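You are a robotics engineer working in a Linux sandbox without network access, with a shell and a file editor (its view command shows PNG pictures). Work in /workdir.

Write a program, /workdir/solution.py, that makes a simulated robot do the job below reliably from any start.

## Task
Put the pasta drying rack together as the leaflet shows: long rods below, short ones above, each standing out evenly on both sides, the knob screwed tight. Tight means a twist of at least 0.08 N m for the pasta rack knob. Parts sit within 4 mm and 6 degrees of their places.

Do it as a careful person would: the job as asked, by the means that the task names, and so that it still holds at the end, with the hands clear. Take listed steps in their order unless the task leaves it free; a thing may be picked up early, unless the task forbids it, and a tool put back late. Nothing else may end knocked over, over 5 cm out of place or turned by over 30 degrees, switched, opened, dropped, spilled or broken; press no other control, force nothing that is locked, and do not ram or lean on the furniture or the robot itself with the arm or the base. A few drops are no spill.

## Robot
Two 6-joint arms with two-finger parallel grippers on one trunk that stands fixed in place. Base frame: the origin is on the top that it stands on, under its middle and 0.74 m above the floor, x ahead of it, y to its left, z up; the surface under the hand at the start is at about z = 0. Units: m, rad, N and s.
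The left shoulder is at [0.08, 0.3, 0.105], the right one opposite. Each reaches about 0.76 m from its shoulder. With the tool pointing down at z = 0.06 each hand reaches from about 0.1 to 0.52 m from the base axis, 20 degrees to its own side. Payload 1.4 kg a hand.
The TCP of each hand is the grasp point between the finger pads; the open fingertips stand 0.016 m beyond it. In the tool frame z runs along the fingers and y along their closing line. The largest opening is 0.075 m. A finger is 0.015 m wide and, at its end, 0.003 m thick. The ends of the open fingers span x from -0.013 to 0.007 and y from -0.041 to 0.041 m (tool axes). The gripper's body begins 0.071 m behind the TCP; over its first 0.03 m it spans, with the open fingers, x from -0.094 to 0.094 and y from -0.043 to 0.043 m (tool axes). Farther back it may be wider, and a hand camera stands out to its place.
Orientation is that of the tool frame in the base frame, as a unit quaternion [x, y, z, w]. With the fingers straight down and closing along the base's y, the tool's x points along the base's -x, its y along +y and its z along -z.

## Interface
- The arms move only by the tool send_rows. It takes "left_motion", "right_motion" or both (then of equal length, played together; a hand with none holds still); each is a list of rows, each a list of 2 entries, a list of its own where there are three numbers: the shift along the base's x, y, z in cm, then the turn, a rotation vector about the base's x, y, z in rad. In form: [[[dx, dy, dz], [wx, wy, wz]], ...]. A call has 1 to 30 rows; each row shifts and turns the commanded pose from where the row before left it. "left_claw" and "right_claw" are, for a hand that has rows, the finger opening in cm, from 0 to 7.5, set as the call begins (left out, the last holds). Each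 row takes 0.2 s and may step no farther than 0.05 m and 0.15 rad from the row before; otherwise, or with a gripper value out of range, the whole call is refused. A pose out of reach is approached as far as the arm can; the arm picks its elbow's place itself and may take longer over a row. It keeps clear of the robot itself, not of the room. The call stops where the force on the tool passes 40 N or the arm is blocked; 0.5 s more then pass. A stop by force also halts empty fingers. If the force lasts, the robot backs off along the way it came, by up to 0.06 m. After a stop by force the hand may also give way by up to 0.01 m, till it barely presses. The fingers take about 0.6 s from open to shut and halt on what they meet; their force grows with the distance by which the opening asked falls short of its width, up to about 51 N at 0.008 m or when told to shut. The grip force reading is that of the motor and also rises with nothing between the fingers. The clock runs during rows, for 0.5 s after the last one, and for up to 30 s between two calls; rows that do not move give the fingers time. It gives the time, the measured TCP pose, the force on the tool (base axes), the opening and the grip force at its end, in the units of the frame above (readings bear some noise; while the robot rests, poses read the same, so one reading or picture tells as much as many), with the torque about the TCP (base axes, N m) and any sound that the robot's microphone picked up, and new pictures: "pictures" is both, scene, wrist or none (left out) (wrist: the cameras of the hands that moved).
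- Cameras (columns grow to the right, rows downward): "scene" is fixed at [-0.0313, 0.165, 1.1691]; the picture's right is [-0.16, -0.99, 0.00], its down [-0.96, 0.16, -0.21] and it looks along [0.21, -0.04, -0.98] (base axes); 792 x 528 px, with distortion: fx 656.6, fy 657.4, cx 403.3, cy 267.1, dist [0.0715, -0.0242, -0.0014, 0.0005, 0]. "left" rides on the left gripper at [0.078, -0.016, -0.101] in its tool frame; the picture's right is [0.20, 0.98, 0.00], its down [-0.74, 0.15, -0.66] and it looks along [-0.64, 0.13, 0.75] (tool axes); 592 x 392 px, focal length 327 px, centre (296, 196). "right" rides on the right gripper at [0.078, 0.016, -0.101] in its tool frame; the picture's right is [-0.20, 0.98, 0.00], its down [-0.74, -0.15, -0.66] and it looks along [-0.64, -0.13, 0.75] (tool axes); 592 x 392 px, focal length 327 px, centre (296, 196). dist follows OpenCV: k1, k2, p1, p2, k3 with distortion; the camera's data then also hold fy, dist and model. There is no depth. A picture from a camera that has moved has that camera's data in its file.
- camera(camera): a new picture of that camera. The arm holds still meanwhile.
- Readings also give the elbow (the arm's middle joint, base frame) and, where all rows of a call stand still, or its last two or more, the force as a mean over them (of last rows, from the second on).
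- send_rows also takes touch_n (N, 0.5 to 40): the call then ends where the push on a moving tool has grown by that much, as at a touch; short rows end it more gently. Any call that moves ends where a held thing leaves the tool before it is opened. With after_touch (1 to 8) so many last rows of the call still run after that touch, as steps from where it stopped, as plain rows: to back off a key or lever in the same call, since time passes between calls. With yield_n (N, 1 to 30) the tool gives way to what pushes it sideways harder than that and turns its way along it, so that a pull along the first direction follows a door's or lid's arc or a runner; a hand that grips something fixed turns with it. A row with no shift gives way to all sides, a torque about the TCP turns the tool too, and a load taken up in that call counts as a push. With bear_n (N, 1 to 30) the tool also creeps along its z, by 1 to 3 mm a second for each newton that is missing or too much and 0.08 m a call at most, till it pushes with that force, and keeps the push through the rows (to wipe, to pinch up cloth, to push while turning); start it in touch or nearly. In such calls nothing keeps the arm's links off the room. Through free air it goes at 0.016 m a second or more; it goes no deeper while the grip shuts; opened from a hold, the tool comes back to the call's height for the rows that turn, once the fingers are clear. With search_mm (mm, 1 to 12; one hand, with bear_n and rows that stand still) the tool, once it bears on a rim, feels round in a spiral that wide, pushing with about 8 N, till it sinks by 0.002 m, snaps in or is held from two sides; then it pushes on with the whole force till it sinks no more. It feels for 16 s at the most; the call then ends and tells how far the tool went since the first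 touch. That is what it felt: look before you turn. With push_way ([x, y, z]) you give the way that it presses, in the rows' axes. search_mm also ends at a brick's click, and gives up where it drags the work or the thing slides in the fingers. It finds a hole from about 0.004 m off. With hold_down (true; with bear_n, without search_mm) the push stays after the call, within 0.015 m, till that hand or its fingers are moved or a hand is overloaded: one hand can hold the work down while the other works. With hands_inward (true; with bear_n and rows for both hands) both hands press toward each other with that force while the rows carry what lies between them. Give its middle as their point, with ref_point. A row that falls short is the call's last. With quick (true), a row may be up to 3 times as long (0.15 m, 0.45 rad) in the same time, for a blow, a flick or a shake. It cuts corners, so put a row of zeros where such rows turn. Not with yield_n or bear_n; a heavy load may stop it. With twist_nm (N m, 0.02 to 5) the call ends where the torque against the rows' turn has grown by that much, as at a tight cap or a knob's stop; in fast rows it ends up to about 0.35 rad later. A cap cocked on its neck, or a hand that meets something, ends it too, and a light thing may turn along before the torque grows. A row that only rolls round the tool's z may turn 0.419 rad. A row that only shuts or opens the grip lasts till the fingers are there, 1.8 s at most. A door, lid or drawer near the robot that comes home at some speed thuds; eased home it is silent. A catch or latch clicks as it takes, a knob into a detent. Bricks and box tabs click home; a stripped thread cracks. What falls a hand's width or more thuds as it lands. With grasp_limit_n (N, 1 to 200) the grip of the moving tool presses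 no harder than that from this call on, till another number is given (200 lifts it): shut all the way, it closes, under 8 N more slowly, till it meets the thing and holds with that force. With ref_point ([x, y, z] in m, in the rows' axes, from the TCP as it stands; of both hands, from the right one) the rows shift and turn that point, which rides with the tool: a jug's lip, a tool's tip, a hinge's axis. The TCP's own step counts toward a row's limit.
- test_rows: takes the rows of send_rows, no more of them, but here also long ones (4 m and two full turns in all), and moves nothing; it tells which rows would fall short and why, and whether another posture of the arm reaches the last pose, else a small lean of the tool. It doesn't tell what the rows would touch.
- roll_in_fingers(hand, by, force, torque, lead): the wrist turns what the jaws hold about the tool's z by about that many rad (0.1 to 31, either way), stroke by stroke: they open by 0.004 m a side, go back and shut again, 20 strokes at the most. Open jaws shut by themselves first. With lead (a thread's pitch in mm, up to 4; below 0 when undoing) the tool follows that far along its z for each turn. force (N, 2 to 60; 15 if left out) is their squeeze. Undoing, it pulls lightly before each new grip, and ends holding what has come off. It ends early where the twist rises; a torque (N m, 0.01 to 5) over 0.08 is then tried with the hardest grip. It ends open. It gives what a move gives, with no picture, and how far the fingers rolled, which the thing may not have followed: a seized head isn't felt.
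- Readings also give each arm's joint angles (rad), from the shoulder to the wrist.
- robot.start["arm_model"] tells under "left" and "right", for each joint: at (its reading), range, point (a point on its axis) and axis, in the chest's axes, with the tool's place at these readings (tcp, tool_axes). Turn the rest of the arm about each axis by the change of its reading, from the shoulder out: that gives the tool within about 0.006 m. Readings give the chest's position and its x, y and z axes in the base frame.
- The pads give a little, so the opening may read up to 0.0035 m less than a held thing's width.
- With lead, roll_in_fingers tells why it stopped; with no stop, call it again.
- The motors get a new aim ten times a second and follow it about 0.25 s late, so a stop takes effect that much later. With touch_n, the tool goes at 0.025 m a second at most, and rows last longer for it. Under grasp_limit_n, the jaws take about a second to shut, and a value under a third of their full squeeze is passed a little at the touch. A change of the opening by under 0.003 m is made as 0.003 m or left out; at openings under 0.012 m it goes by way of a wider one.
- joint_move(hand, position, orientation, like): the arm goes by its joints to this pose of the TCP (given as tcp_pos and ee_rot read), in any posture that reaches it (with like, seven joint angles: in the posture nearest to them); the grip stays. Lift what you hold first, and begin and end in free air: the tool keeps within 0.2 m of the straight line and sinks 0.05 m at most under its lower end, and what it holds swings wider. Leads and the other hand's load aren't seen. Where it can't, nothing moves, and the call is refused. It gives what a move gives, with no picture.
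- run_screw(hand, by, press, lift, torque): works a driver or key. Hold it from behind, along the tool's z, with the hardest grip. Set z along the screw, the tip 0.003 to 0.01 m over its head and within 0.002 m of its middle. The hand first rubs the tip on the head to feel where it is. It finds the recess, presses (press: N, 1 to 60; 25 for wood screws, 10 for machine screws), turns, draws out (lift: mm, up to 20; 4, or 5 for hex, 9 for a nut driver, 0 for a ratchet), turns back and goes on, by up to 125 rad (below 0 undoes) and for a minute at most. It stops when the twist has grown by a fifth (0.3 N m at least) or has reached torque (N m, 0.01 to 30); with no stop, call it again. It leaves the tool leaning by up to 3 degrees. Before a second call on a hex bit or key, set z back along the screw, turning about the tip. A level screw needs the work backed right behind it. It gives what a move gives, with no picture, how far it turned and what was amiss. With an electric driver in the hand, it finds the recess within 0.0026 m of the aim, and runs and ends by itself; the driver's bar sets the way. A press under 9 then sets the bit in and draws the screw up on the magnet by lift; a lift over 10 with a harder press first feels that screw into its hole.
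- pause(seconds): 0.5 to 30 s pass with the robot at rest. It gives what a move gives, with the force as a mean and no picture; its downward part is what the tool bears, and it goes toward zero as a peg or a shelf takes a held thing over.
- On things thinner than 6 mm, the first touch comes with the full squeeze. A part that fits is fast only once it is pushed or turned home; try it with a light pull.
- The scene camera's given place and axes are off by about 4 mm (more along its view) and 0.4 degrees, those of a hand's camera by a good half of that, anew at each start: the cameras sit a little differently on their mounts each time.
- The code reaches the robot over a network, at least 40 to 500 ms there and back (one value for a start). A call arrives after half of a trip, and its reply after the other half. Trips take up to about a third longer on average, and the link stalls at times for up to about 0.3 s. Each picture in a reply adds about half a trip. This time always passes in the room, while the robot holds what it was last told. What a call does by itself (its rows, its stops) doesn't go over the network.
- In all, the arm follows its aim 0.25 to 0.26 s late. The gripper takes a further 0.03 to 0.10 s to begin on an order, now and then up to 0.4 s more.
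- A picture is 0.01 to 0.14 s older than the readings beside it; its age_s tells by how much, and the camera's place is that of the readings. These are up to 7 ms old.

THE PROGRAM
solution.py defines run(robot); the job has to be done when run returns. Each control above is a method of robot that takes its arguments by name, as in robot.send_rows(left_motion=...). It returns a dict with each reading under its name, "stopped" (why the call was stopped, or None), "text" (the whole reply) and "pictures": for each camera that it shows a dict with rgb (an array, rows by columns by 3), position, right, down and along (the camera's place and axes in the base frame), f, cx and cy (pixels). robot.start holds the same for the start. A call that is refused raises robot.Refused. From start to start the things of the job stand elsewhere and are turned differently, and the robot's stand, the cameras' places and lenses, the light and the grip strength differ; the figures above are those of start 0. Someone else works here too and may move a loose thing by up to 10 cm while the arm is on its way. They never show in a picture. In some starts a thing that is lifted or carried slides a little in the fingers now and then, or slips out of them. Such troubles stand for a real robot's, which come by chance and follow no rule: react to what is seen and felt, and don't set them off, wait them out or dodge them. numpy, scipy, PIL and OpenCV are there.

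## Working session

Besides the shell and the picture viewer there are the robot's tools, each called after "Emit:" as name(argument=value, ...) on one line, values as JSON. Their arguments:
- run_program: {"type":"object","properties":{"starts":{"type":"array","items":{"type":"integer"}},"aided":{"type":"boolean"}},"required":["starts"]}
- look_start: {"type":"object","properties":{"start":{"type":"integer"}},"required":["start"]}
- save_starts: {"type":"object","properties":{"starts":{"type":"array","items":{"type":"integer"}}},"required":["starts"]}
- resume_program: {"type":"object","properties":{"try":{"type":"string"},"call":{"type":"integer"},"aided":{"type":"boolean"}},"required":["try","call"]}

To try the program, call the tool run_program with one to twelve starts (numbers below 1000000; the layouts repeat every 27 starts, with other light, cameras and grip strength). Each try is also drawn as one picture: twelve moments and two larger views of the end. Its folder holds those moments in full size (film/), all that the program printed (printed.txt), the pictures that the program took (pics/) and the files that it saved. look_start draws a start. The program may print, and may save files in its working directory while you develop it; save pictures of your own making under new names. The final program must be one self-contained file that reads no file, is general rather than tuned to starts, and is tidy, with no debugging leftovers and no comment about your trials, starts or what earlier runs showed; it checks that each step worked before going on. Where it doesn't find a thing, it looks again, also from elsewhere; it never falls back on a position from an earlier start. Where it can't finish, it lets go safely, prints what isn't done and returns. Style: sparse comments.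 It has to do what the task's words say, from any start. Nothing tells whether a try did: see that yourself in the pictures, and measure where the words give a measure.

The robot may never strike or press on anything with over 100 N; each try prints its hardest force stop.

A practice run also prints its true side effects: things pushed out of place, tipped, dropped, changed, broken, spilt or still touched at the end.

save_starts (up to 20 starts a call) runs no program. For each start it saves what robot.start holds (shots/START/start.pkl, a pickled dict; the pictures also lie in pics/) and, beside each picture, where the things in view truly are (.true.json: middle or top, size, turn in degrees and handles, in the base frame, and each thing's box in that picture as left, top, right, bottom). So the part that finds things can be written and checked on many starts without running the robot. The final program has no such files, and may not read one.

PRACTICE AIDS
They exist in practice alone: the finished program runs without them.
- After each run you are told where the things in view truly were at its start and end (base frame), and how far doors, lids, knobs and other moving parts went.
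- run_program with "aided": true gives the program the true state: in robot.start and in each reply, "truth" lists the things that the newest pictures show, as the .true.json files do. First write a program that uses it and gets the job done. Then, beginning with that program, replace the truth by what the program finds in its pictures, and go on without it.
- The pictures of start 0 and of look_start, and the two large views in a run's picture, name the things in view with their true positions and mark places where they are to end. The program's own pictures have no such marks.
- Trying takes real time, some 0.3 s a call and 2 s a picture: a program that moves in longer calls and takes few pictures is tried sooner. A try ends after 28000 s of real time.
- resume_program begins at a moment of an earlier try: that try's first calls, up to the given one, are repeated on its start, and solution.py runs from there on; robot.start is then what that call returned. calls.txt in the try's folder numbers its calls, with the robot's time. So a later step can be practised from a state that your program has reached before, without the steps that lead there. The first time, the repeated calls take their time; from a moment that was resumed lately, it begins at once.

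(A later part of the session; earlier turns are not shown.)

```bash
cd /workdir && ls -la . dev dev/src && cat dev/src/a_geometry.py dev/src/b_shapes.py
```

```text
.:
total 84
drwxr-xr-x  7 agent agent  4096 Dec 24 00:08 .
drwxr-xr-x 22 root  root   4096 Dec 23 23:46 ..
drwxr-xr-x  4 agent agent  4096 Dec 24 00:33 dev
drwxr-xr-x  2 agent agent  4096 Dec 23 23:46 pics
drwxr-xr-x 23 agent agent  4096 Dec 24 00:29 runs
drwxr-xr-x 29 agent agent  4096 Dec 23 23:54 shots
-rw-r--r--  1 agent agent 53404 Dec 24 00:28 solution.py
drwxr-xr-x  3 agent agent  4096 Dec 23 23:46 start0

dev:
total 18368
drwxr-xr-x 4 agent agent    4096 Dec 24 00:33 .
drwxr-xr-x 7 agent agent    4096 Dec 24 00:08 ..
-rw-r--r-- 1 agent agent    4631 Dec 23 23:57 base0.py
-rw-r--r-- 1 agent agent    1830 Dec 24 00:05 errfit.py
-rw-r--r-- 1 agent agent    2098 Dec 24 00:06 errfit2.py
-rw-r--r-- 1 agent agent    3205 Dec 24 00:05 footfeat.py
-rw-r--r-- 1 agent agent    3141 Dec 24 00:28 harness.py
-rw-r--r-- 1 agent agent     621 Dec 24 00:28 lib.py
-rw-r--r-- 1 agent agent 3592031 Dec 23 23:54 m0.png
-rw-r--r-- 1 agent agent 3792822 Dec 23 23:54 m1.png
-rw-r--r-- 1 agent agent 3805765 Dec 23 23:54 m2.png
-rw-r--r-- 1 agent agent 3782000 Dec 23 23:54 m3.png
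-rw-r--r-- 1 agent agent 1945899 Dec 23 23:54 m4.png
-rw-r--r-- 1 agent agent  339664 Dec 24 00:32 meas.pkl
-rwxr-xr-x 1 agent agent     185 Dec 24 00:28 mk.sh
-rw-r--r-- 1 agent agent     574 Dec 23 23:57 mont.py
-rw-r--r-- 1 agent agent     648 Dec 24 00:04 ov.py
-rw-r--r-- 1 agent agent     621 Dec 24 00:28 show.py
drwxr-xr-x 2 agent agent    4096 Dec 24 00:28 src
drwxr-xr-x 2 agent agent    4096 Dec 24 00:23 src_v0
-rw-r--r-- 1 agent agent     948 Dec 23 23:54 survey.py
-rw-r--r-- 1 agent agent     941 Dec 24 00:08 t1.py
-rw-r--r-- 1 agent agent     440 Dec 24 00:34 t10.py
-rw-r--r-- 1 agent agent    2771 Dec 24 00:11 t2.py
-rw-r--r-- 1 agent agent    1760 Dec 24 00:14 t3.py
-rw-r--r-- 1 agent agent    2463 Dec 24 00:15 t4.py
-rw-r--r-- 1 agent agent    2617 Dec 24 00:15 t5.py
-rw-r--r-- 1 agent agent     605 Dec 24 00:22 t6.py
-rw-r--r-- 1 agent agent    1285 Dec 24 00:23 t7.py
-rw-r--r-- 1 agent agent    2514 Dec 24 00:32 t8.py
-rw-r--r-- 1 agent agent    3854 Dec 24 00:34 t9.py
-rw-r--r-- 1 agent agent 1422776 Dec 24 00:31 v.png
-rw-r--r-- 1 agent agent     613 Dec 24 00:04 viewlog.py
-rw-r--r-- 1 agent agent     873 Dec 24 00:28 x1.py

dev/src:
total 76
drwxr-xr-x 2 agent agent  4096 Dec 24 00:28 .
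drwxr-xr-x 4 agent agent  4096 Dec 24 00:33 ..
-rw-r--r-- 1 agent agent  5508 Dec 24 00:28 a_geometry.py
-rw-r--r-- 1 agent agent  9384 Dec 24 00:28 b_shapes.py
-rw-r--r-- 1 agent agent  4790 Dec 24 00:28 c_belief.py
-rw-r--r-- 1 agent agent 12315 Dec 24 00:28 d_vision.py
-rw-r--r-- 1 agent agent  5252 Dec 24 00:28 e_arm.py
-rw-r--r-- 1 agent agent 10210 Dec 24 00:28 f_cell.py
-rw-r--r-- 1 agent agent  1931 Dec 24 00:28 g_survey.py
"""Assembles the pasta drying rack: post into the foot, seven rods from the bottom up, knob on top.

The arms' readings are some degrees off, so the program keeps one Gaussian belief over the arms' errors and the
parts' poses and refines it by fitting the parts' outlines to the edges in every picture.
"""
import itertools

import cv2
import numpy as np
from scipy.linalg import block_diag
from scipy.spatial.transform import Rotation

MM = 1e-3
DEG = np.pi / 180
EX, EY, EZ = np.eye(3)
X, Y, Z = range(3)
norm = np.linalg.norm


class Setback(Exception):
    """A step did not work out; it may be tried again."""


# ---------------------------------------------------------------- geometry (poses are 4 x 4, or stacks of them)

def spin(vector):
    return Rotation.from_rotvec(vector).as_matrix() if np.ndim(vector) > 1 else cv2.Rodrigues(np.array(vector, float))[0]


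def spin_of(T):
    return Rotation.from_matrix(T[..., :3, :3]).as_rotvec()


def frame(R, p=np.zeros(3)):
    T = np.zeros(np.broadcast_shapes(R.shape[:-2], np.shape(p)[:-1]) + (4, 4))
    T[..., :3, :3], T[..., :3, 3], T[..., 3, 3] = R, p, 1
    return T


def shift(p):
    return frame(np.eye(3), p)


def slide(axis, distance):
    return shift(np.multiply.outer(distance, np.eye(3)[axis]))


def turn(axis, angle):
    T = shift(np.zeros(np.shape(angle) + (3,)))
    i, j = (axis + 1) % 3, (axis + 2) % 3
    T[..., i, i] = T[..., j, j] = np.cos(angle)
    T[..., j, i], T[..., i, j] = np.sin(angle), -np.sin(angle)
    return T


def about(point, T):
    return shift(point) @ T @ shift(-point)


def inverse(T):
    R = T[..., :3, :3].swapaxes(-1, -2)
    return frame(R, -(R @ T[..., :3, 3:])[..., 0])


def carry(T, points):
    return np.asarray(points) @ T[..., :3, :3].swapaxes(-1, -2) + (T[..., None, :3, 3] if np.ndim(points) > 1 else T[..., :3, 3])


def unit(v):
    return v / (norm(v, axis=-1, keepdims=True) + 1e-12)


def wrap(angle, period=2 * np.pi):
    return (angle + period / 2) % period - period / 2


def ramp(x, zero, one):
    return np.clip((x - zero) / (one - zero), 0, 1)


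def bearing(v):
    return np.arctan2(v[..., 1], v[..., 0])


def swing(a, b):
    """The shortest rotation vector that takes direction a to b."""
    axis = np.cross(a, b)
    return unit(axis) * np.arctan2(norm(axis, axis=-1), np.sum(a * b, -1))[..., None]


def gap(A, B):
    trace = np.sum(A[..., :3, :3] * B[..., :3, :3], (-1, -2))
    return norm((B - A)[..., :3, 3], axis=-1), np.arccos(np.clip((trace - 1) / 2, -1, 1))


def line(A, B):
    far, wide = gap(A, B)
    t = np.linspace(0, 1, int(far / 0.005 + wide / 0.03) + 2)[:, None]
    return frame(spin(spin_of(B @ inverse(A)) * t) @ A[:3, :3], A[:3, 3] + (B - A)[:3, 3] * t)


# ---------------------------------------------------------------- kinematics

UPPER_ARM, FOREARM, FOREARM_BEND, WRIST_LINK = 0.264, np.hypot(0.06, 0.245), np.arctan2(0.06, 0.245), 0.074
JOINT_AXES = [Z, Y, Y, Y, X, Z]
LINKS = shift([(0.02, 0, 0), (0, 0, UPPER_ARM), (-0.06, 0, 0.245), (0, 0, WRIST_LINK), (0, 0, 0), (0.044, 0, 0.1663)])
JOINT_LOW = np.array([-2.5, -1.5359, 0.035, -1.5359, -1.5359, -2.059])
JOINT_HIGH = np.array([2.5, 2.059, 3.054, 1.5359, 1.5359, 2.059])
LINK_WEIGHT = np.array([0, 14, 10, 4.5, 4, 6])


def shoulder(side):
    return np.array([0.06, 0.3 * side, 0.105])


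def chain(side, q):
    """The poses of the six links and of the tool."""
    poses, T = [], shift(shoulder(side))
    for i, axis in enumerate(JOINT_AXES):
        poses.append(T @ turn(axis, q[..., i]))
        T = poses[-1] @ LINKS[i]
    return np.array(poses + [T])


def joints_for(side, T):
    w = carry(T, -LINKS[5, :3, 3]) - shoulder(side)
    M = turn(Z, -bearing(w)) @ T
    pitch = np.arctan2(M[..., 0, 2], M[..., 2, 2]) % (2 * np.pi)
    out, up = norm(w[..., :2], axis=-1) - 0.02 - WRIST_LINK * np.sin(pitch), w[..., 2] - WRIST_LINK * np.cos(pitch)
    bend = np.arccos(np.clip((out ** 2 + up ** 2 - UPPER_ARM ** 2 - FOREARM ** 2) / (2 * UPPER_ARM * FOREARM), -1, 1))
    lift = np.arctan2(out, up) - np.arctan2(FOREARM * np.sin(bend), UPPER_ARM + FOREARM * np.cos(bend))
    elbow = bend + FOREARM_BEND
    return np.stack([bearing(w), lift, elbow, pitch - lift - elbow, -np.arcsin(np.clip(M[..., 1, 2], -1, 1)),
                     np.arctan2(M[..., 1, 0], M[..., 1, 1])], -1)


def joint_room(q):
    """How far the posture is from the joints' ends and from a stretched arm or a folded wrist."""
    low = np.maximum(JOINT_LOW, [-2.2, -1.3, FOREARM_BEND + 0.2, -2, -1.42, -3])
    high = np.minimum(JOINT_HIGH, [2.2, 2, 2.85, 2, 1.42, 3])
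    return np.minimum(q - low, high - q).min(-1)


def screws(side, q):
    """The tool's world twist for each joint, as columns."""
    links = chain(side, q)[:6]
    axes = links[range(6), :3, JOINT_AXES]
    return np.vstack([np.cross(links[:, :3, 3], axes).T, axes.T])


def weight_torques(side, q):
    links = chain(side, q)
    points, axes = links[:6, :3, 3], links[range(6), :3, JOINT_AXES]
    centres = (points + np.vstack([points[1:], carry(links[5], [0.02, 0, 0.16])])) / 2
    moment = np.cumsum((LINK_WEIGHT[:, None] * centres)[::-1], 0)[::-1]
    lever = moment - np.cumsum(LINK_WEIGHT[::-1])[::-1, None] * points
    return axes[:, 1] * lever[:, 0] - axes[:, 0] * lever[:, 1]


def camera_mount(side):
    along, right = unit(np.array([-0.6431, 0.1332 * side, 0.7542])), unit(np.array([0.1332 * side, 0.6431, 0]))
    return frame(np.array([right, np.cross(along, right), along]).T, (0.078, -0.0161 * side, -0.1008))


# ---------------------------------------------------------------- the parts' shapes, each about its own z

FOOT_RADIUS, FOOT_HEIGHT = 0.085, 0.03
SOCKET = (0.012, 0.008)
POST_FLAT, POST_LENGTH, TENON_LENGTH, STUD_LENGTH = 0.017, 0.234, 0.022, 0.014
HOLE_RADIUS = 0.0062
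HOLES = [slide(Z, 0.053 + 0.027 * i) @ turn(Z, 45 * i * DEG) @ turn(Y, np.pi / 2) for i in range(7)]
ROD_RADIUS, LONG, SHORT = 0.006, 0.30, 0.22
REST_HEIGHT, REST_PITCH = 0.018, 0.046
KNOB_RADIUS, KNOB_WAIST = 0.016, 0.02
KNOB_HEAD = [(0.013, 0.007), (0.0152, 0.012), (0.0159, 0.016), (0.0159, 0.023), (0.0141, 0.027), (0.0115, 0.031)]
KNOB_NECK = [(0.013, 0), (0.013, 0.003)]
OUTLINE, HOLE_RIM, CREASE = range(3)


def ring(radius, z, n=48, phase=0.0):
    a = phase + np.arange(n) * 2 * np.pi / n
    return np.c_[radius * np.cos(a), radius * np.sin(a), np.full(n, z)]


def lathe(profile, n=48, phase=0.0):
    return np.vstack([ring(r, z, n, phase) for r, z in profile])


def on_axis(*heights):
    return np.outer(heights, EZ)


def rectangle(a, b, z):
    return np.array([[a, b, z], [-a, b, z], [-a, -b, z], [a, -b, z]])


def lattice(*values):
    return np.array(list(itertools.product(*values)), float)


def loop(corners, kind):
    return corners, np.roll(corners, -1, 0), kind


def weighted(*groups):
    return np.vstack([np.c_[points, np.full(len(points), w / len(points))] for points, w in groups])


def box_distance(points, low, high):
    return norm(points - np.clip(points, low, high), axis=-1)


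class Shape:
    """solids: corners of the convex pieces. probes: places that show (+) or don't show (-) the part's colour."""

    def __init__(self, colour, solids, probes, width=None, weight=0.0):
        self.colour, self.solids, self.probes, self.width, self.weight = colour, solids, probes, width, weight
        self.drums = [(norm(s[:, :2], axis=1).max(), s[:, 2].min(), s[:, 2].max()) for s in solids]
        self.middle = solids[0].mean(0)
        self.balls = np.array([[0, 0, z, r] for r, low, high in self.drums
                               for z in np.linspace(low + 0.6 * r, high - 0.6 * r, int((high - low) / 0.018) + 1)])

    def marks(self, eye):
        """Edges on the first solid's faces, as seen from eye."""
        return []

    def distance(self, points):
        flat = np.stack([norm(points[..., :2], axis=-1), points[..., 2]], -1)
        return np.min([box_distance(flat, (0, low), (r, high)) for r, low, high in self.drums], 0)

    def lying(self, height):
        return slide(Z, height) @ turn(Y, np.pi / 2) @ shift(-self.middle)


class Foot(Shape):
    def __init__(self):
        body = lathe([(FOOT_RADIUS, 0), (FOOT_RADIUS, FOOT_HEIGHT - 0.005), (FOOT_RADIUS - 0.005, FOOT_HEIGHT)], 96)
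        probes = weighted((lathe([(r, FOOT_HEIGHT) for r in (0.04, 0.062, 0.072, 0.079)], 12), 1),
                          (lathe([(r, 0.018) for r in (0.091, 0.1)], 12), -0.7))
        super().__init__('wood', [body], probes)

    def marks(self, eye):
        return [loop(rectangle(*SOCKET, FOOT_HEIGHT), HOLE_RIM)]


class Post(Shape):
    def __init__(self):
        corner = POST_FLAT / np.cos(np.pi / 8)
        body = lathe([(corner, 0), (corner, POST_LENGTH)], 8, np.pi / 8)
        tenon = np.vstack([rectangle(*SOCKET, 0), rectangle(*SOCKET, 0.003 - TENON_LENGTH),
                           rectangle(SOCKET[0] - 0.0015, SOCKET[1] - 0.0015, -TENON_LENGTH)])
        along = np.linspace(0, POST_LENGTH - 0.005, 10)
        probes = weighted((lathe([(0.011, z) for z in along], 4), 1), (lathe([(0.032, z) for z in along], 8), -0.7),
                          (on_axis(-TENON_LENGTH - 0.01, POST_LENGTH + 0.012), -0.15))
        super().__init__('wood', [body, tenon], probes, 2 * POST_FLAT, 1.4)

    def marks(self, eye):
        def faces(i):
            return eye[0] * np.cos(i * np.pi / 4) + eye[1] * np.sin(i * np.pi / 4) - POST_FLAT

        edges = []
        for (i, hole), side in itertools.product(enumerate(HOLES), (1, -1)):
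            if faces(i + 2 - 2 * side) > 0.3 * norm(eye - hole[:3, 3]):
                edges.append(loop(carry(hole, ring(HOLE_RADIUS, side * POST_FLAT, 24)), HOLE_RIM))
        for i in range(8):
            if min(faces(i), faces(i + 1)) > 0.3 * norm(eye[:2]):
                edges.append((self.solids[0][[i]], self.solids[0][[i + 8]], CREASE))
        return edges


class Rod(Shape):
    def __init__(self, length):
        self.half = h = length / 2
        body = lathe([(0.0035, -h), (ROD_RADIUS, 0.004 - h), (ROD_RADIUS, h - 0.004), (0.0035, h)], 24)
        along = np.linspace(0.004 - h, h - 0.004, 28)
        probes = weighted((on_axis(*along), 1), (lathe([(0.015, z) for z in along[::3]], 4), -0.6),
                          (on_axis(*(s * (h + d) for s in (1, -1) for d in (0.005, 0.015, 0.03))), -0.5))
        super().__init__('rod', [body], probes, 2 * ROD_RADIUS, 0.8 * length)


class Knob(Shape):
    def __init__(self):
        probes = weighted((lathe([(0.005, KNOB_WAIST), (0.012, KNOB_WAIST)], 6), 1),
                          (lathe([(0.024, KNOB_WAIST), (0.032, KNOB_WAIST)], 8), -0.8))
        super().__init__('red', [lathe(KNOB_HEAD, 32), lathe(KNOB_NECK, 32)], probes, 2 * KNOB_RADIUS, 0.2)


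class Leaflet:
    """A board that leans back along x from its lower edge."""

    colour, drums, middle = 'paper', [], np.zeros(3)
    board = turn(Y, 35 * DEG)
    across = np.linspace(-0.2, 0.2, 11)
    probes = weighted((carry(board, lattice([0], across, [0.012, 0.03, 0.07, 0.12, 0.2, 0.3])), 0.7),
                      (carry(board, lattice([0], [-0.2, 0.2], [0.015, 0.04, 0.07, 0.1])), 0.3),
                      (carry(board, lattice([0], [-0.25, -0.222, 0.222, 0.25], [0.015, 0.04, 0.07])), -0.3),
                      (lattice([-0.01, -0.03, -0.06], across, [0]), -0.7))

    def distance(self, points):
        return box_distance(carry(inverse(self.board), points), (0, -0.21, 0), (0.2, 0.21, 0.325))


class Rest:
    """The bars that a row of rods lies on; the rods point along x."""

    drums = []

    def __init__(self, length, count):
        self.span, self.breadth = 0.3 * length, REST_PITCH * count / 2

    def distance(self, points):
        folded = np.where([True, False, False], abs(points), points)
        return box_distance(folded, (self.span - 0.008, -self.breadth, 0), (self.span + 0.008, self.breadth, REST_HEIGHT))


def hits_drum(eye, points, drum, margin):
    """Whether the sight lines from eye to the points pass through a cylinder about z."""
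    radius, low, high = drum
    d = points - eye
    a, b = np.sum(d[..., :2] ** 2, -1) + 1e-12, np.sum((d * eye)[..., :2], -1)
    square = b * b - a * (np.sum(eye[..., :2] ** 2, -1) - (radius + margin) ** 2)
    root = np.sqrt(np.maximum(square, 0))
    ends = [(z - eye[..., 2]) / (d[..., 2] + 1e-12) for z in (low - margin, high + margin)]
    enter, leave = np.maximum((-b - root) / a, np.minimum(*ends)), np.minimum((-b + root) / a, np.maximum(*ends))
    return (square > 0) & (np.maximum(enter, 0) < np.minimum(leave, 1))


# ---------------------------------------------------------------- the robot's shape

FINGER = np.array([[8, 0, 17], [-8.3, 0.1, 10.8], [6.4, 2.7, 15.1], [4.2, 0.3, -4.3], [8.6, 7.3, -13.7],
                   [2.7, 3.1, -52.6], [-70.6, 2.9, -63.1], [7.7, 27.6, -59.3], [-14, 24, -78], [-16, 0, -74.4]]) * MM
SLIDER = lattice([-14], [-37, 22], [-55, -80]) * MM
RAIL = lattice([-14], [-46, 46], [-59, -80]) * MM
OPEN = 0.075

# Balls (x, y, z, radius) that wrap a finger, the hand and, by their number in the chain, the links.
FINGER_BALLS = np.array([[3, 2, 11, 5], [-5, 2, 8, 5], [-4, 3, -4, 9], [-1, 6, -21, 10], [-21, 4, -22, 10],
                         [-4, 11, -44, 14], [-28, 7, -42, 12], [-48, 4, -49, 9]]) * MM
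HAND_BALLS = np.vstack([lattice([-12, -44, -76], [-28, 28], [-77], [21]),
                        [[84, 0, -108, 28], [45, 0, -112, 16], [12, 0, -115, 14]]]) * MM
LINK_BALLS = [(5, np.array([[0, 0, 48, 34], [0, 0, 0, 37]]) * MM),
              (3, np.array([[-62, 0, 74, 42], [0, 0, 0, 46]]) * MM),
              (2, np.array([[-60, 0, z, 38] for z in (195, 145, 95, 45)]) * MM),
              (1, np.array([[0, 0, 264, 55], [0, 0, 200, 43], [0, 0, 140, 43], [0, 0, 75, 43], [0, 0, 0, 56]]) * MM),
              (0, np.array([[0, 0, -65, 54]]) * MM)]
FINGER_END, HAND_END, WRIST_END, FOREARM_END, ARM_END = 16, 25, 29, 33, 39
MAST = np.array([[-0.1 * z, 0, z, 0.035 + 0.02 * (z == 0)] for z in np.arange(0, 0.8, 0.04)])


def gripper_solids(opening):
    finger = FINGER + EY * opening / 2
    return [piece * [1, s, 1] for piece in (finger[:7], finger[4:]) for s in (1, -1)] + [SLIDER + EY * opening / 2, RAIL]


def place_balls(T, balls):
    centres = carry(T, balls[..., :3])
    return np.concatenate([centres, np.broadcast_to(balls[..., 3:], centres[..., :1].shape)], -1)


def ball_gaps(a, b):
    """For each ball of a, the gap to the nearest of b."""
    p, q = a[..., :3], b[..., :3].swapaxes(-1, -2)
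    apart = np.sum(p * p, -1, keepdims=True) + np.sum(q * q, -2, keepdims=True) - 2 * p @ q
    return (np.sqrt(abs(apart)) - b[..., None, :, 3]).min(-1, initial=1.0) - a[..., 3]


def arm_balls(links, opening):
    finger = FINGER_BALLS + [0, opening / 2, 0, 0]
    hand = np.vstack([finger, finger * [1, -1, 1, 1], HAND_BALLS])
    return np.concatenate([place_balls(links[i], balls) for i, balls in [(6, hand)] + LINK_BALLS], -2)
```

```bash
cd /workdir && cat dev/src/c_belief.py dev/src/d_vision.py
```

```text
# ---------------------------------------------------------------- belief

def spread(move, rotate):
    """Covariance of a pose from standard deviations in mm and degrees."""
    return np.diag(np.r_[np.ones(3) * move * MM, np.ones(3) * rotate * DEG] ** 2)


def nudge(x):
    return frame(spin(x[..., 3:]), x[..., :3])


def twists(T):
    """World twists for small shifts and turns of T in its own axes."""
    R = T[:3, :3]
    return np.block([[R, np.cross(T[:3, 3], R.T).T], [np.zeros((3, 3)), R]])


def level_doubt(T, shape, move, rotate):
    """A spread in the world's axes about the shape's middle, expressed in the axes of its pose T."""
    B = twists(inverse(T) @ shift(carry(T, shape.middle)))
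    return B @ spread(np.array(move), np.array(rotate)) @ B.T


class Belief:
    def __init__(self):
        self.x, self.P = np.zeros(0), np.zeros((0, 0))

    def add(self, covariance, mean=0.0):
        n = len(self.x)
        self.x, self.P = np.r_[self.x, np.ones(len(covariance)) * mean], block_diag(self.P, covariance)
        return slice(n, len(self.x))

    def fade(self, slot, keep, covariance):
        keep = np.ones(len(covariance)) * keep
        self.x[slot] *= keep
        self.P[slot] *= keep[:, None]
        self.P[:, slot] *= keep
        self.P[slot, slot] += covariance


class Thing:
    """A pose that rides on a parent: an arm, another thing or (None) the table."""

    def __init__(self, belief, name, shape=None):
        self.belief, self.name, self.shape = belief, name, shape
        self.slot = belief.add(spread(0, 0))
        self.parent = self.local = None

    @property
    def known(self):
        return self.local is not None

    @property
    def pose(self):
        T = self.local @ nudge(self.belief.x[self.slot])
        return self.parent.pose @ T if self.parent else T

    def jacobian(self):
        J = self.parent.jacobian() if self.parent else np.zeros((6, len(self.belief.x)))
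        J[:, self.slot] = twists(self.pose)
        return J

    def put(self, T, doubt, parent=None):
        """Sets the world pose, with a doubt in the thing's own axes."""
        self.parent, self.local = parent, inverse(parent.pose) @ T if parent else T
        self.belief.fade(self.slot, 0, doubt)

    def loosen(self, doubt):
        self.local = self.local @ nudge(self.belief.x[self.slot])
        self.belief.x[self.slot] = 0
        self.belief.fade(self.slot, 1, doubt)


class Linkage:
    """An arm's true posture: its reading plus, for each joint, an offset, sag, backlash and what is left as play."""

    ERROR_MEAN = np.array([[0, 0, 0, 0, 0, 0], [0, 0, 0, 0.6, 0.5, 0], [0, 0, 0, 0.15, 0.1, 0], [-0.12, 0, 0, 0, 0, -0.08]])
    ERROR_DOUBT = np.array([[1.5, 1.5, 1.5, 2.5, 2, 2], [0, 0.08, 0.2, 0.5, 0.6, 0], [0, 0, 0, 0.15, 0.15, 0.2],
                            [0.1, 0.03, 0.03, 0.05, 0.08, 0.1]])
    PLAY = np.array([0.12, 0.06, 0.08, 0.15, 0.15, 0.2]) * DEG

    def __init__(self, belief, name):
        self.belief, self.name, self.side = belief, name, 1 if name == 'left' else -1
        self.errors = belief.add(np.diag((self.ERROR_DOUBT.ravel() * DEG) ** 2), self.ERROR_MEAN.ravel() * DEG)
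        self.play = belief.add(np.diag(self.PLAY ** 2))
        self.read, self.trail, self.opening = np.zeros(6), np.zeros(6), OPEN
        self.terms = self.error_terms(self.read, self.trail)
        self.camera = Thing(belief, name)
        self.camera.put(self.pose @ camera_mount(self.side), spread(2.5, 0.3), self)

    def error_terms(self, q, trail):
        torque = weight_torques(self.side, q)
        return np.array([np.ones(6), torque, np.tanh(torque / 0.05), trail])

    def take_reading(self, q):
        keep = np.exp(-abs(q - self.read) / 0.02)
        self.belief.fade(self.play, keep, np.diag((1 - keep ** 2) * self.PLAY ** 2))
        self.read, self.trail = q, np.clip(self.trail + (q - self.read) / 0.003, -1, 1)
        self.terms = self.error_terms(q, self.trail)

    def error(self, terms):
        return np.sum(terms * self.belief.x[self.errors].reshape(-1, 6), 0)

    @property
    def joints(self):
        return self.read + self.error(self.terms) + self.belief.x[self.play]

    @property
    def pose(self):
        return chain(self.side, self.joints)[6]

    def reading_for(self, q):
        """What the joints will read when they truly stand at q."""
        near = np.exp(-abs(q - self.joints) / 0.05)
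        terms = self.error_terms(q - self.error(self.terms), self.trail * near)
        return q - self.error(terms) - self.belief.x[self.play] * near

    def jacobian(self):
        J = np.zeros((6, len(self.belief.x)))
        J[:, self.play] = screws(self.side, self.joints)
        J[:, self.errors] = np.hstack([J[:, self.play] * t for t in self.terms])
        return J


# ---------------------------------------------------------------- vision

def likeness(rgb, colour):
    r, g, b = np.moveaxis(np.log(rgb + 6), -1, 0)
    if colour == 'wood':
        return ramp(r - b, 0.25, 0.45) * ramp(g - b - 0.8 * (r - g), -0.03, 0.1) * ramp(r - g, 0.02, 0.12)
    if colour == 'rod':
        return ramp(r - g, 0.1, 0.22) * ramp(g - b - 1.1 * (r - g), 0.06, -0.04) * ramp(r - g, 0.9, 0.7)
    if colour == 'red':
        return ramp(r - g - 0.7 * (g - b), 0.35, 0.55)
    return ramp(g, 4.0, 4.6) * ramp(b - r, 0.22, 0.1)


def sample(image, uv):
    flat = uv.reshape(-1, 2).astype(np.float32)
    grid = np.pad(flat, ((0, -len(flat) % 1024 + 1024), (0, 0))).reshape(-1, 1024, 2)
    values = cv2.remap(image, grid, None, cv2.INTER_LINEAR)
    return values.reshape(-1, *image.shape[2:])[:len(flat)].reshape(*uv.shape[:-1], *image.shape[2:])


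def camera_pose(picture):
    axes = np.array([picture['right'], picture['down'], picture['along']]).T
    return frame(Rotation.from_matrix(axes).as_matrix(), picture['position'])


def pixels(camera, points, f, centre):
    ahead = carry(inverse(camera), points)
    return ahead[..., :2] / np.maximum(ahead[..., 2:], 1e-3) * f + centre, ahead[..., 2]


def silhouette(shape, outlines):
    mask = np.zeros(shape, np.uint8)
    for uv in outlines:
        cv2.fillConvexPoly(mask, cv2.convexHull(uv.clip(-9000, 9000).round().astype(np.int32)), 1)
    return mask


class View:
    """A picture, white-balanced, with the places masked where the robot is in the way."""

    def __init__(self, picture, camera, balls=()):
        self.camera, self.f = camera, float(picture['f'])
        self.centre = np.array([picture['cx'], picture['cy']]) - 0.5
        self.pose = camera.pose
        rgb = np.asarray(picture['rgb'], np.float32)
        self.free = np.ones(rgb.shape[:2], np.float32)
        if picture.get('dist') is not None:
            lens = np.array([[self.f, 0, self.centre[0]], [0, self.f, self.centre[1]], [0, 0, 1]])
            given = lens + np.diag([0, picture.get('fy', self.f) - self.f, 0])
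            rgb, self.free = (cv2.undistort(a, given, np.array(picture['dist'], float), None, lens) for a in (rgb, self.free))
        for ball in balls:
            uv, depth = self.project(ball[:3])
            if depth > 0.03 and abs(uv).max() < 2000:
                cv2.circle(self.free, tuple(int(c) for c in uv), int(self.f * ball[3] / depth), 0, -1)
        if camera.parent:
            solids = gripper_solids(camera.parent.opening)
            hand = silhouette(self.free.shape, [self.project(carry(camera.parent.pose, s))[0] for s in solids])
            cast = np.median(rgb[hand > 0] + 3, 0)
            self.free *= 1 - hand
        else:
            uv = self.project(np.mgrid[0.05:0.6:0.02, -0.5:0.5:0.02, 0:1].reshape(3, -1).T)[0]
            cast = np.median(sample(rgb, uv)[sample(self.free, uv) > 0.9], 0) / [0.78, 1, 1.17]
        self.rgb = (rgb * np.clip(cast[1] / cast, 0.7, 1.4)).astype(np.float32)
        self.free = cv2.erode(self.free, np.ones((7, 7), np.uint8), borderValue=0)
        self.maps = {}

    def project(self, points):
        return pixels(self.pose, points, self.f, self.centre)

    def map(self, colour):
        if colour not in self.maps:
            like = cv2.GaussianBlur(likeness(cv2.GaussianBlur(self.rgb, (0, 0), 0.8), colour), (0, 0), 0.8)
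            self.maps[colour] = np.dstack([like * self.free, self.free]).astype(np.float32)
        return self.maps[colour]


def rate(views, shape, poses):
    """How well the shape's colour shows at each of the poses (about 0 to 1)."""
    points = carry(poses, shape.probes[:, :3])
    total = 0
    for view in views:
        uv, depth = view.project(points)
        total = total + sample(view.map(shape.colour), uv) * ((depth > 0.03) * view.f / 500 / (abs(depth) + 0.2))[..., None]
    return (total[..., 0] + 0.003) / (total[..., 1] + 0.01) @ shape.probes[:, 3]


def contour(view, thing, others):
    """Visible points on the thing's edges: place in its own frame, pixel, outward direction and kind."""
    T = thing.pose
    M = inverse(view.pose) @ T
    eye = inverse(M)[:3, 3]
    curves = [(*edge, 0) for edge in thing.shape.marks(eye)]
    for i, solid in enumerate(thing.shape.solids):
        rays = unit(solid - eye)
        ends = unit(rays[[solid[:, 2].argmin(), solid[:, 2].argmax()]].sum(0))
        flat = rays @ spin(swing(EZ, ends + 1e-6))
        hull = cv2.convexHull((1000 * flat[:, :2] / np.maximum(flat[:, 2:], 1e-3)).astype(np.float32), returnPoints=False)
        curves.append((*loop(solid[hull[:, 0]], OUTLINE), i))
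    rows = []
    for a, b, kind, solid in curves:
        length = np.r_[0, np.cumsum(norm(b - a, axis=1))]
        n = int(np.clip(length[-1] * view.f / norm((a + b).mean(0) / 2 - eye) / (4, 3, 9)[kind], 6, 160))
        at = np.interp((np.arange(n) + 0.5) / n * length[-1], length, np.arange(len(length)))
        k = at.astype(int)
        places = a[k] + (b - a)[k] * (at - k)[:, None]
        N = np.cross(places - eye, (b - a)[k])
        if kind != CREASE:
            N *= np.sign(np.sum(N * (places - a.mean(0)), 1))[:, None] * (1 if kind == OUTLINE else -1)
        rows.append(np.c_[places, unit((N @ M[:3, :3].T)[:, :2]), np.full(n, kind), np.full(n, solid)])
    rows = np.vstack(rows)
    world = carry(T, rows[:, :3])
    uv, depth = view.project(world)
    shown = (depth > 0.03) & (sample(view.free, uv) > 0.99)
    for other in others:
        back = inverse(other.pose)
        for i, drum in enumerate(other.shape.drums):
            hidden = hits_drum(carry(back, view.pose[:3, 3]), carry(back, world), drum, (0.5 if other is thing else 1.5) * MM)
            shown &= ~hidden | ((other is thing) & (rows[:, 6] == i))
    return rows[shown, :3], uv[shown], rows[shown, 3:5], rows[shown, 5].astype(int)


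def find_edges(view, colour, uv, normal, kind, reach):
    """The best edge across each contour point: its distance in pixels and whether there is one."""
    t = np.arange(-reach - 3.5, reach + 3.6, 0.5)
    across = uv[:, None] + normal[:, None] * t[:, None]
    tangent = normal[:, None, ::-1] * [1, -1] * np.where(kind == CREASE, 2.0, 0.6)[:, None, None]
    profile = sum(sample(view.rgb, across + tangent * s) for s in (-2, -1, 0, 1, 2)) / 5

    def at(step):
        return profile[:, 6 + step:len(t) - 6 + step]

    inside, outside = at(-5), at(5)
    change = (at(1) + at(2) - at(-1) - at(-2)) / 2
    strength = norm(change, axis=2)
    own, beyond = (np.maximum(likeness(c, colour), 0.4 * ramp((c[..., 0] + 6) / (c[..., 2] + 6), 1.0, 1.2)) for c in (inside, outside))
    darker = ramp(outside[..., 0] / (inside[..., 0] + 1), 0.9, 0.7) * (change[..., 0] < 0)
    merit = own * np.choose(kind[:, None], [1 - 0.75 * beyond, darker, beyond * (abs(t[6:-6]) < 2.6)])
    merit *= np.sqrt(strength) * np.exp(-0.7 * (t[6:-6] / reach) ** 2) * (sample(view.free, across[:, 6:-6]) > 0.99)
    left, middle, right = strength[:, :-2], strength[:, 1:-1], strength[:, 2:]
    merit = merit[:, 1:-1] * (middle >= left) * (middle > right) * (middle > np.where(kind == CREASE, 5, 7)[:, None])
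    best = np.arange(len(uv)), merit.argmax(1)
    fine = 0.25 * (left[best] - right[best]) / np.minimum(left[best] - 2 * middle[best] + right[best], -1e-6)
    return t[7:-7][best[1]] + np.clip(fine, -0.3, 0.3), merit[best] > 0.3


class Match:
    """The edges that a view shows near a thing's contour."""

    def __init__(self, view, thing, others, reach):
        self.view, self.thing = view, thing
        self.points, uv, self.normal, self.kind = contour(view, thing, others)
        offset, self.found = find_edges(view, thing.shape.colour, uv, self.normal, self.kind, reach)
        self.found &= (self.kind != CREASE) | (reach <= 3)
        self.edge = uv + self.normal * offset[:, None]

    def misfit(self):
        """Pixels from each edge to the contour, and their slopes over the belief."""
        world = carry(self.thing.pose, self.points)
        uv, depth = self.view.project(world)
        slope = np.c_[self.normal * self.view.f, -np.sum(self.normal * (uv - self.view.centre), 1)] / depth[:, None]
        slope = slope @ self.view.pose[:3, :3].T
        J = np.c_[slope, np.cross(world, slope)] @ (self.thing.jacobian() - self.view.camera.jacobian())
        return np.sum(self.normal * (uv - self.edge), 1), J

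    def share(self, *kinds):
        """The share of the contour that lies on edges."""
        chosen = np.isin(self.kind, kinds or (OUTLINE, HOLE_RIM))
        return np.sum(chosen & self.found & (abs(self.misfit()[0]) < 1.2)) / max(chosen.sum(), 16)


def polish(views, shape, T, doubt, rounds=5, count=300):
    """A random search for the nudge of T, within the doubt, that rates best; gives it and its score."""
    dice = np.random.default_rng(0)
    mean, scatter, stiffness = np.zeros(6), doubt * 1.5, np.linalg.pinv(doubt)
    for _ in range(rounds):
        steps = np.vstack([mean, dice.multivariate_normal(mean, scatter, count, check_valid='ignore')])
        scores = rate(views, shape, T @ nudge(steps))
        best = np.argsort(0.004 * np.sum(steps @ stiffness * steps, 1) - scores)[:count // 15]
        mean, scatter = steps[best[0]], np.cov(steps[best].T) + 0.03 * scatter
    return mean, scores[best[0]]


def line_up(view, thing):
    """Moves the belief's mean so that the thing roughly covers its colour in the view."""
    belief, T = thing.belief, thing.pose
    J = np.linalg.solve(twists(T), thing.jacobian() - view.camera.jacobian())
    doubt = J @ belief.P @ J.T
    if np.sqrt(np.trace(doubt[:3, :3]) + 0.01 * np.trace(doubt[3:5, 3:5])) > 0.015 * gap(T, view.pose)[0]:
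        step = polish([view], thing.shape, T, doubt)[0]
        belief.x += belief.P @ J.T @ np.linalg.solve(doubt + spread(0.3, 0.1), step)
        view.pose = view.camera.pose


def fit(view, things, others):
    """An iterated Kalman update that lays the things' contours on the view's edges; gives matches and surprise."""
    belief = view.camera.belief
    prior, n = belief.x.copy(), len(belief.x)
    P = block_diag(belief.P, np.eye(2 * len(things)) * 0.3 ** 2)
    view.pose = view.camera.pose
    for thing in things:
        line_up(view, thing)
    for span in (12, 8, 5, 3, 2):
        matches = [Match(view, thing, others, span) for thing in things]
        for scale in (0.8, 0.4, 0.25):
            H, pull = np.zeros_like(P), np.zeros(len(P))
            for i, match in enumerate(matches):
                r, J = match.misfit()
                w = match.found / (1 + (r / (scale * span + 0.2)) ** 2) ** 2 * np.where(match.kind == HOLE_RIM, 0.6, 1)
                w /= (0.2 * span) ** 2 * (1 + w.sum() / 60)
                swell = np.zeros((len(r), 2 * len(things)))
                swell[:, 2 * i], swell[:, 2 * i + 1] = match.kind == OUTLINE, match.kind == HOLE_RIM
                wide = np.c_[J, swell]
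                H += wide.T * w @ wide
                pull += wide.T * w @ (J @ (belief.x - prior) - r)
            posterior = np.linalg.solve(np.eye(len(P)) + P @ H, P)
            step = posterior @ pull
            belief.x = prior + step[:n]
            view.pose = view.camera.pose
    belief.P = (posterior + posterior.T)[:n, :n] / 2
    return matches, step @ (pull - H @ step)


def scan_table(views, shape, resting, places, yaws=(0,), most=1):
    """The best-rated of the places for a shape in a given resting pose, as (pose, score) pairs."""
    centre = carry(resting, shape.probes[shape.probes[:, 3] > 0, :3]).mean(0)
    seen = sum(sample(view.map(shape.colour), view.project(places + centre)[0]) for view in views)
    places = places[seen[:, 0] > 0.4 * seen[:, 1] + 0.05]
    if not len(places):
        return []
    scores, found = np.array([rate(views, shape, shift(places) @ turn(Z, yaw) @ resting) for yaw in yaws]), []
    for _ in range(most):
        i, j = np.unravel_index(scores.argmax(), scores.shape)
        T = shift(places[j]) @ turn(Z, yaws[i]) @ resting
        step, score = polish(views, shape, T, level_doubt(T, shape, [6, 6, 0], [0, 0, 3 * (len(yaws) > 1)]))
        found.append((T @ nudge(step), min(score, scores[i, j] + 0.5)))
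        if most > 1:
            scores[:, shape.distance(carry(inverse(found[-1][0]), places + centre)) < 0.018] = -1
    return found
```

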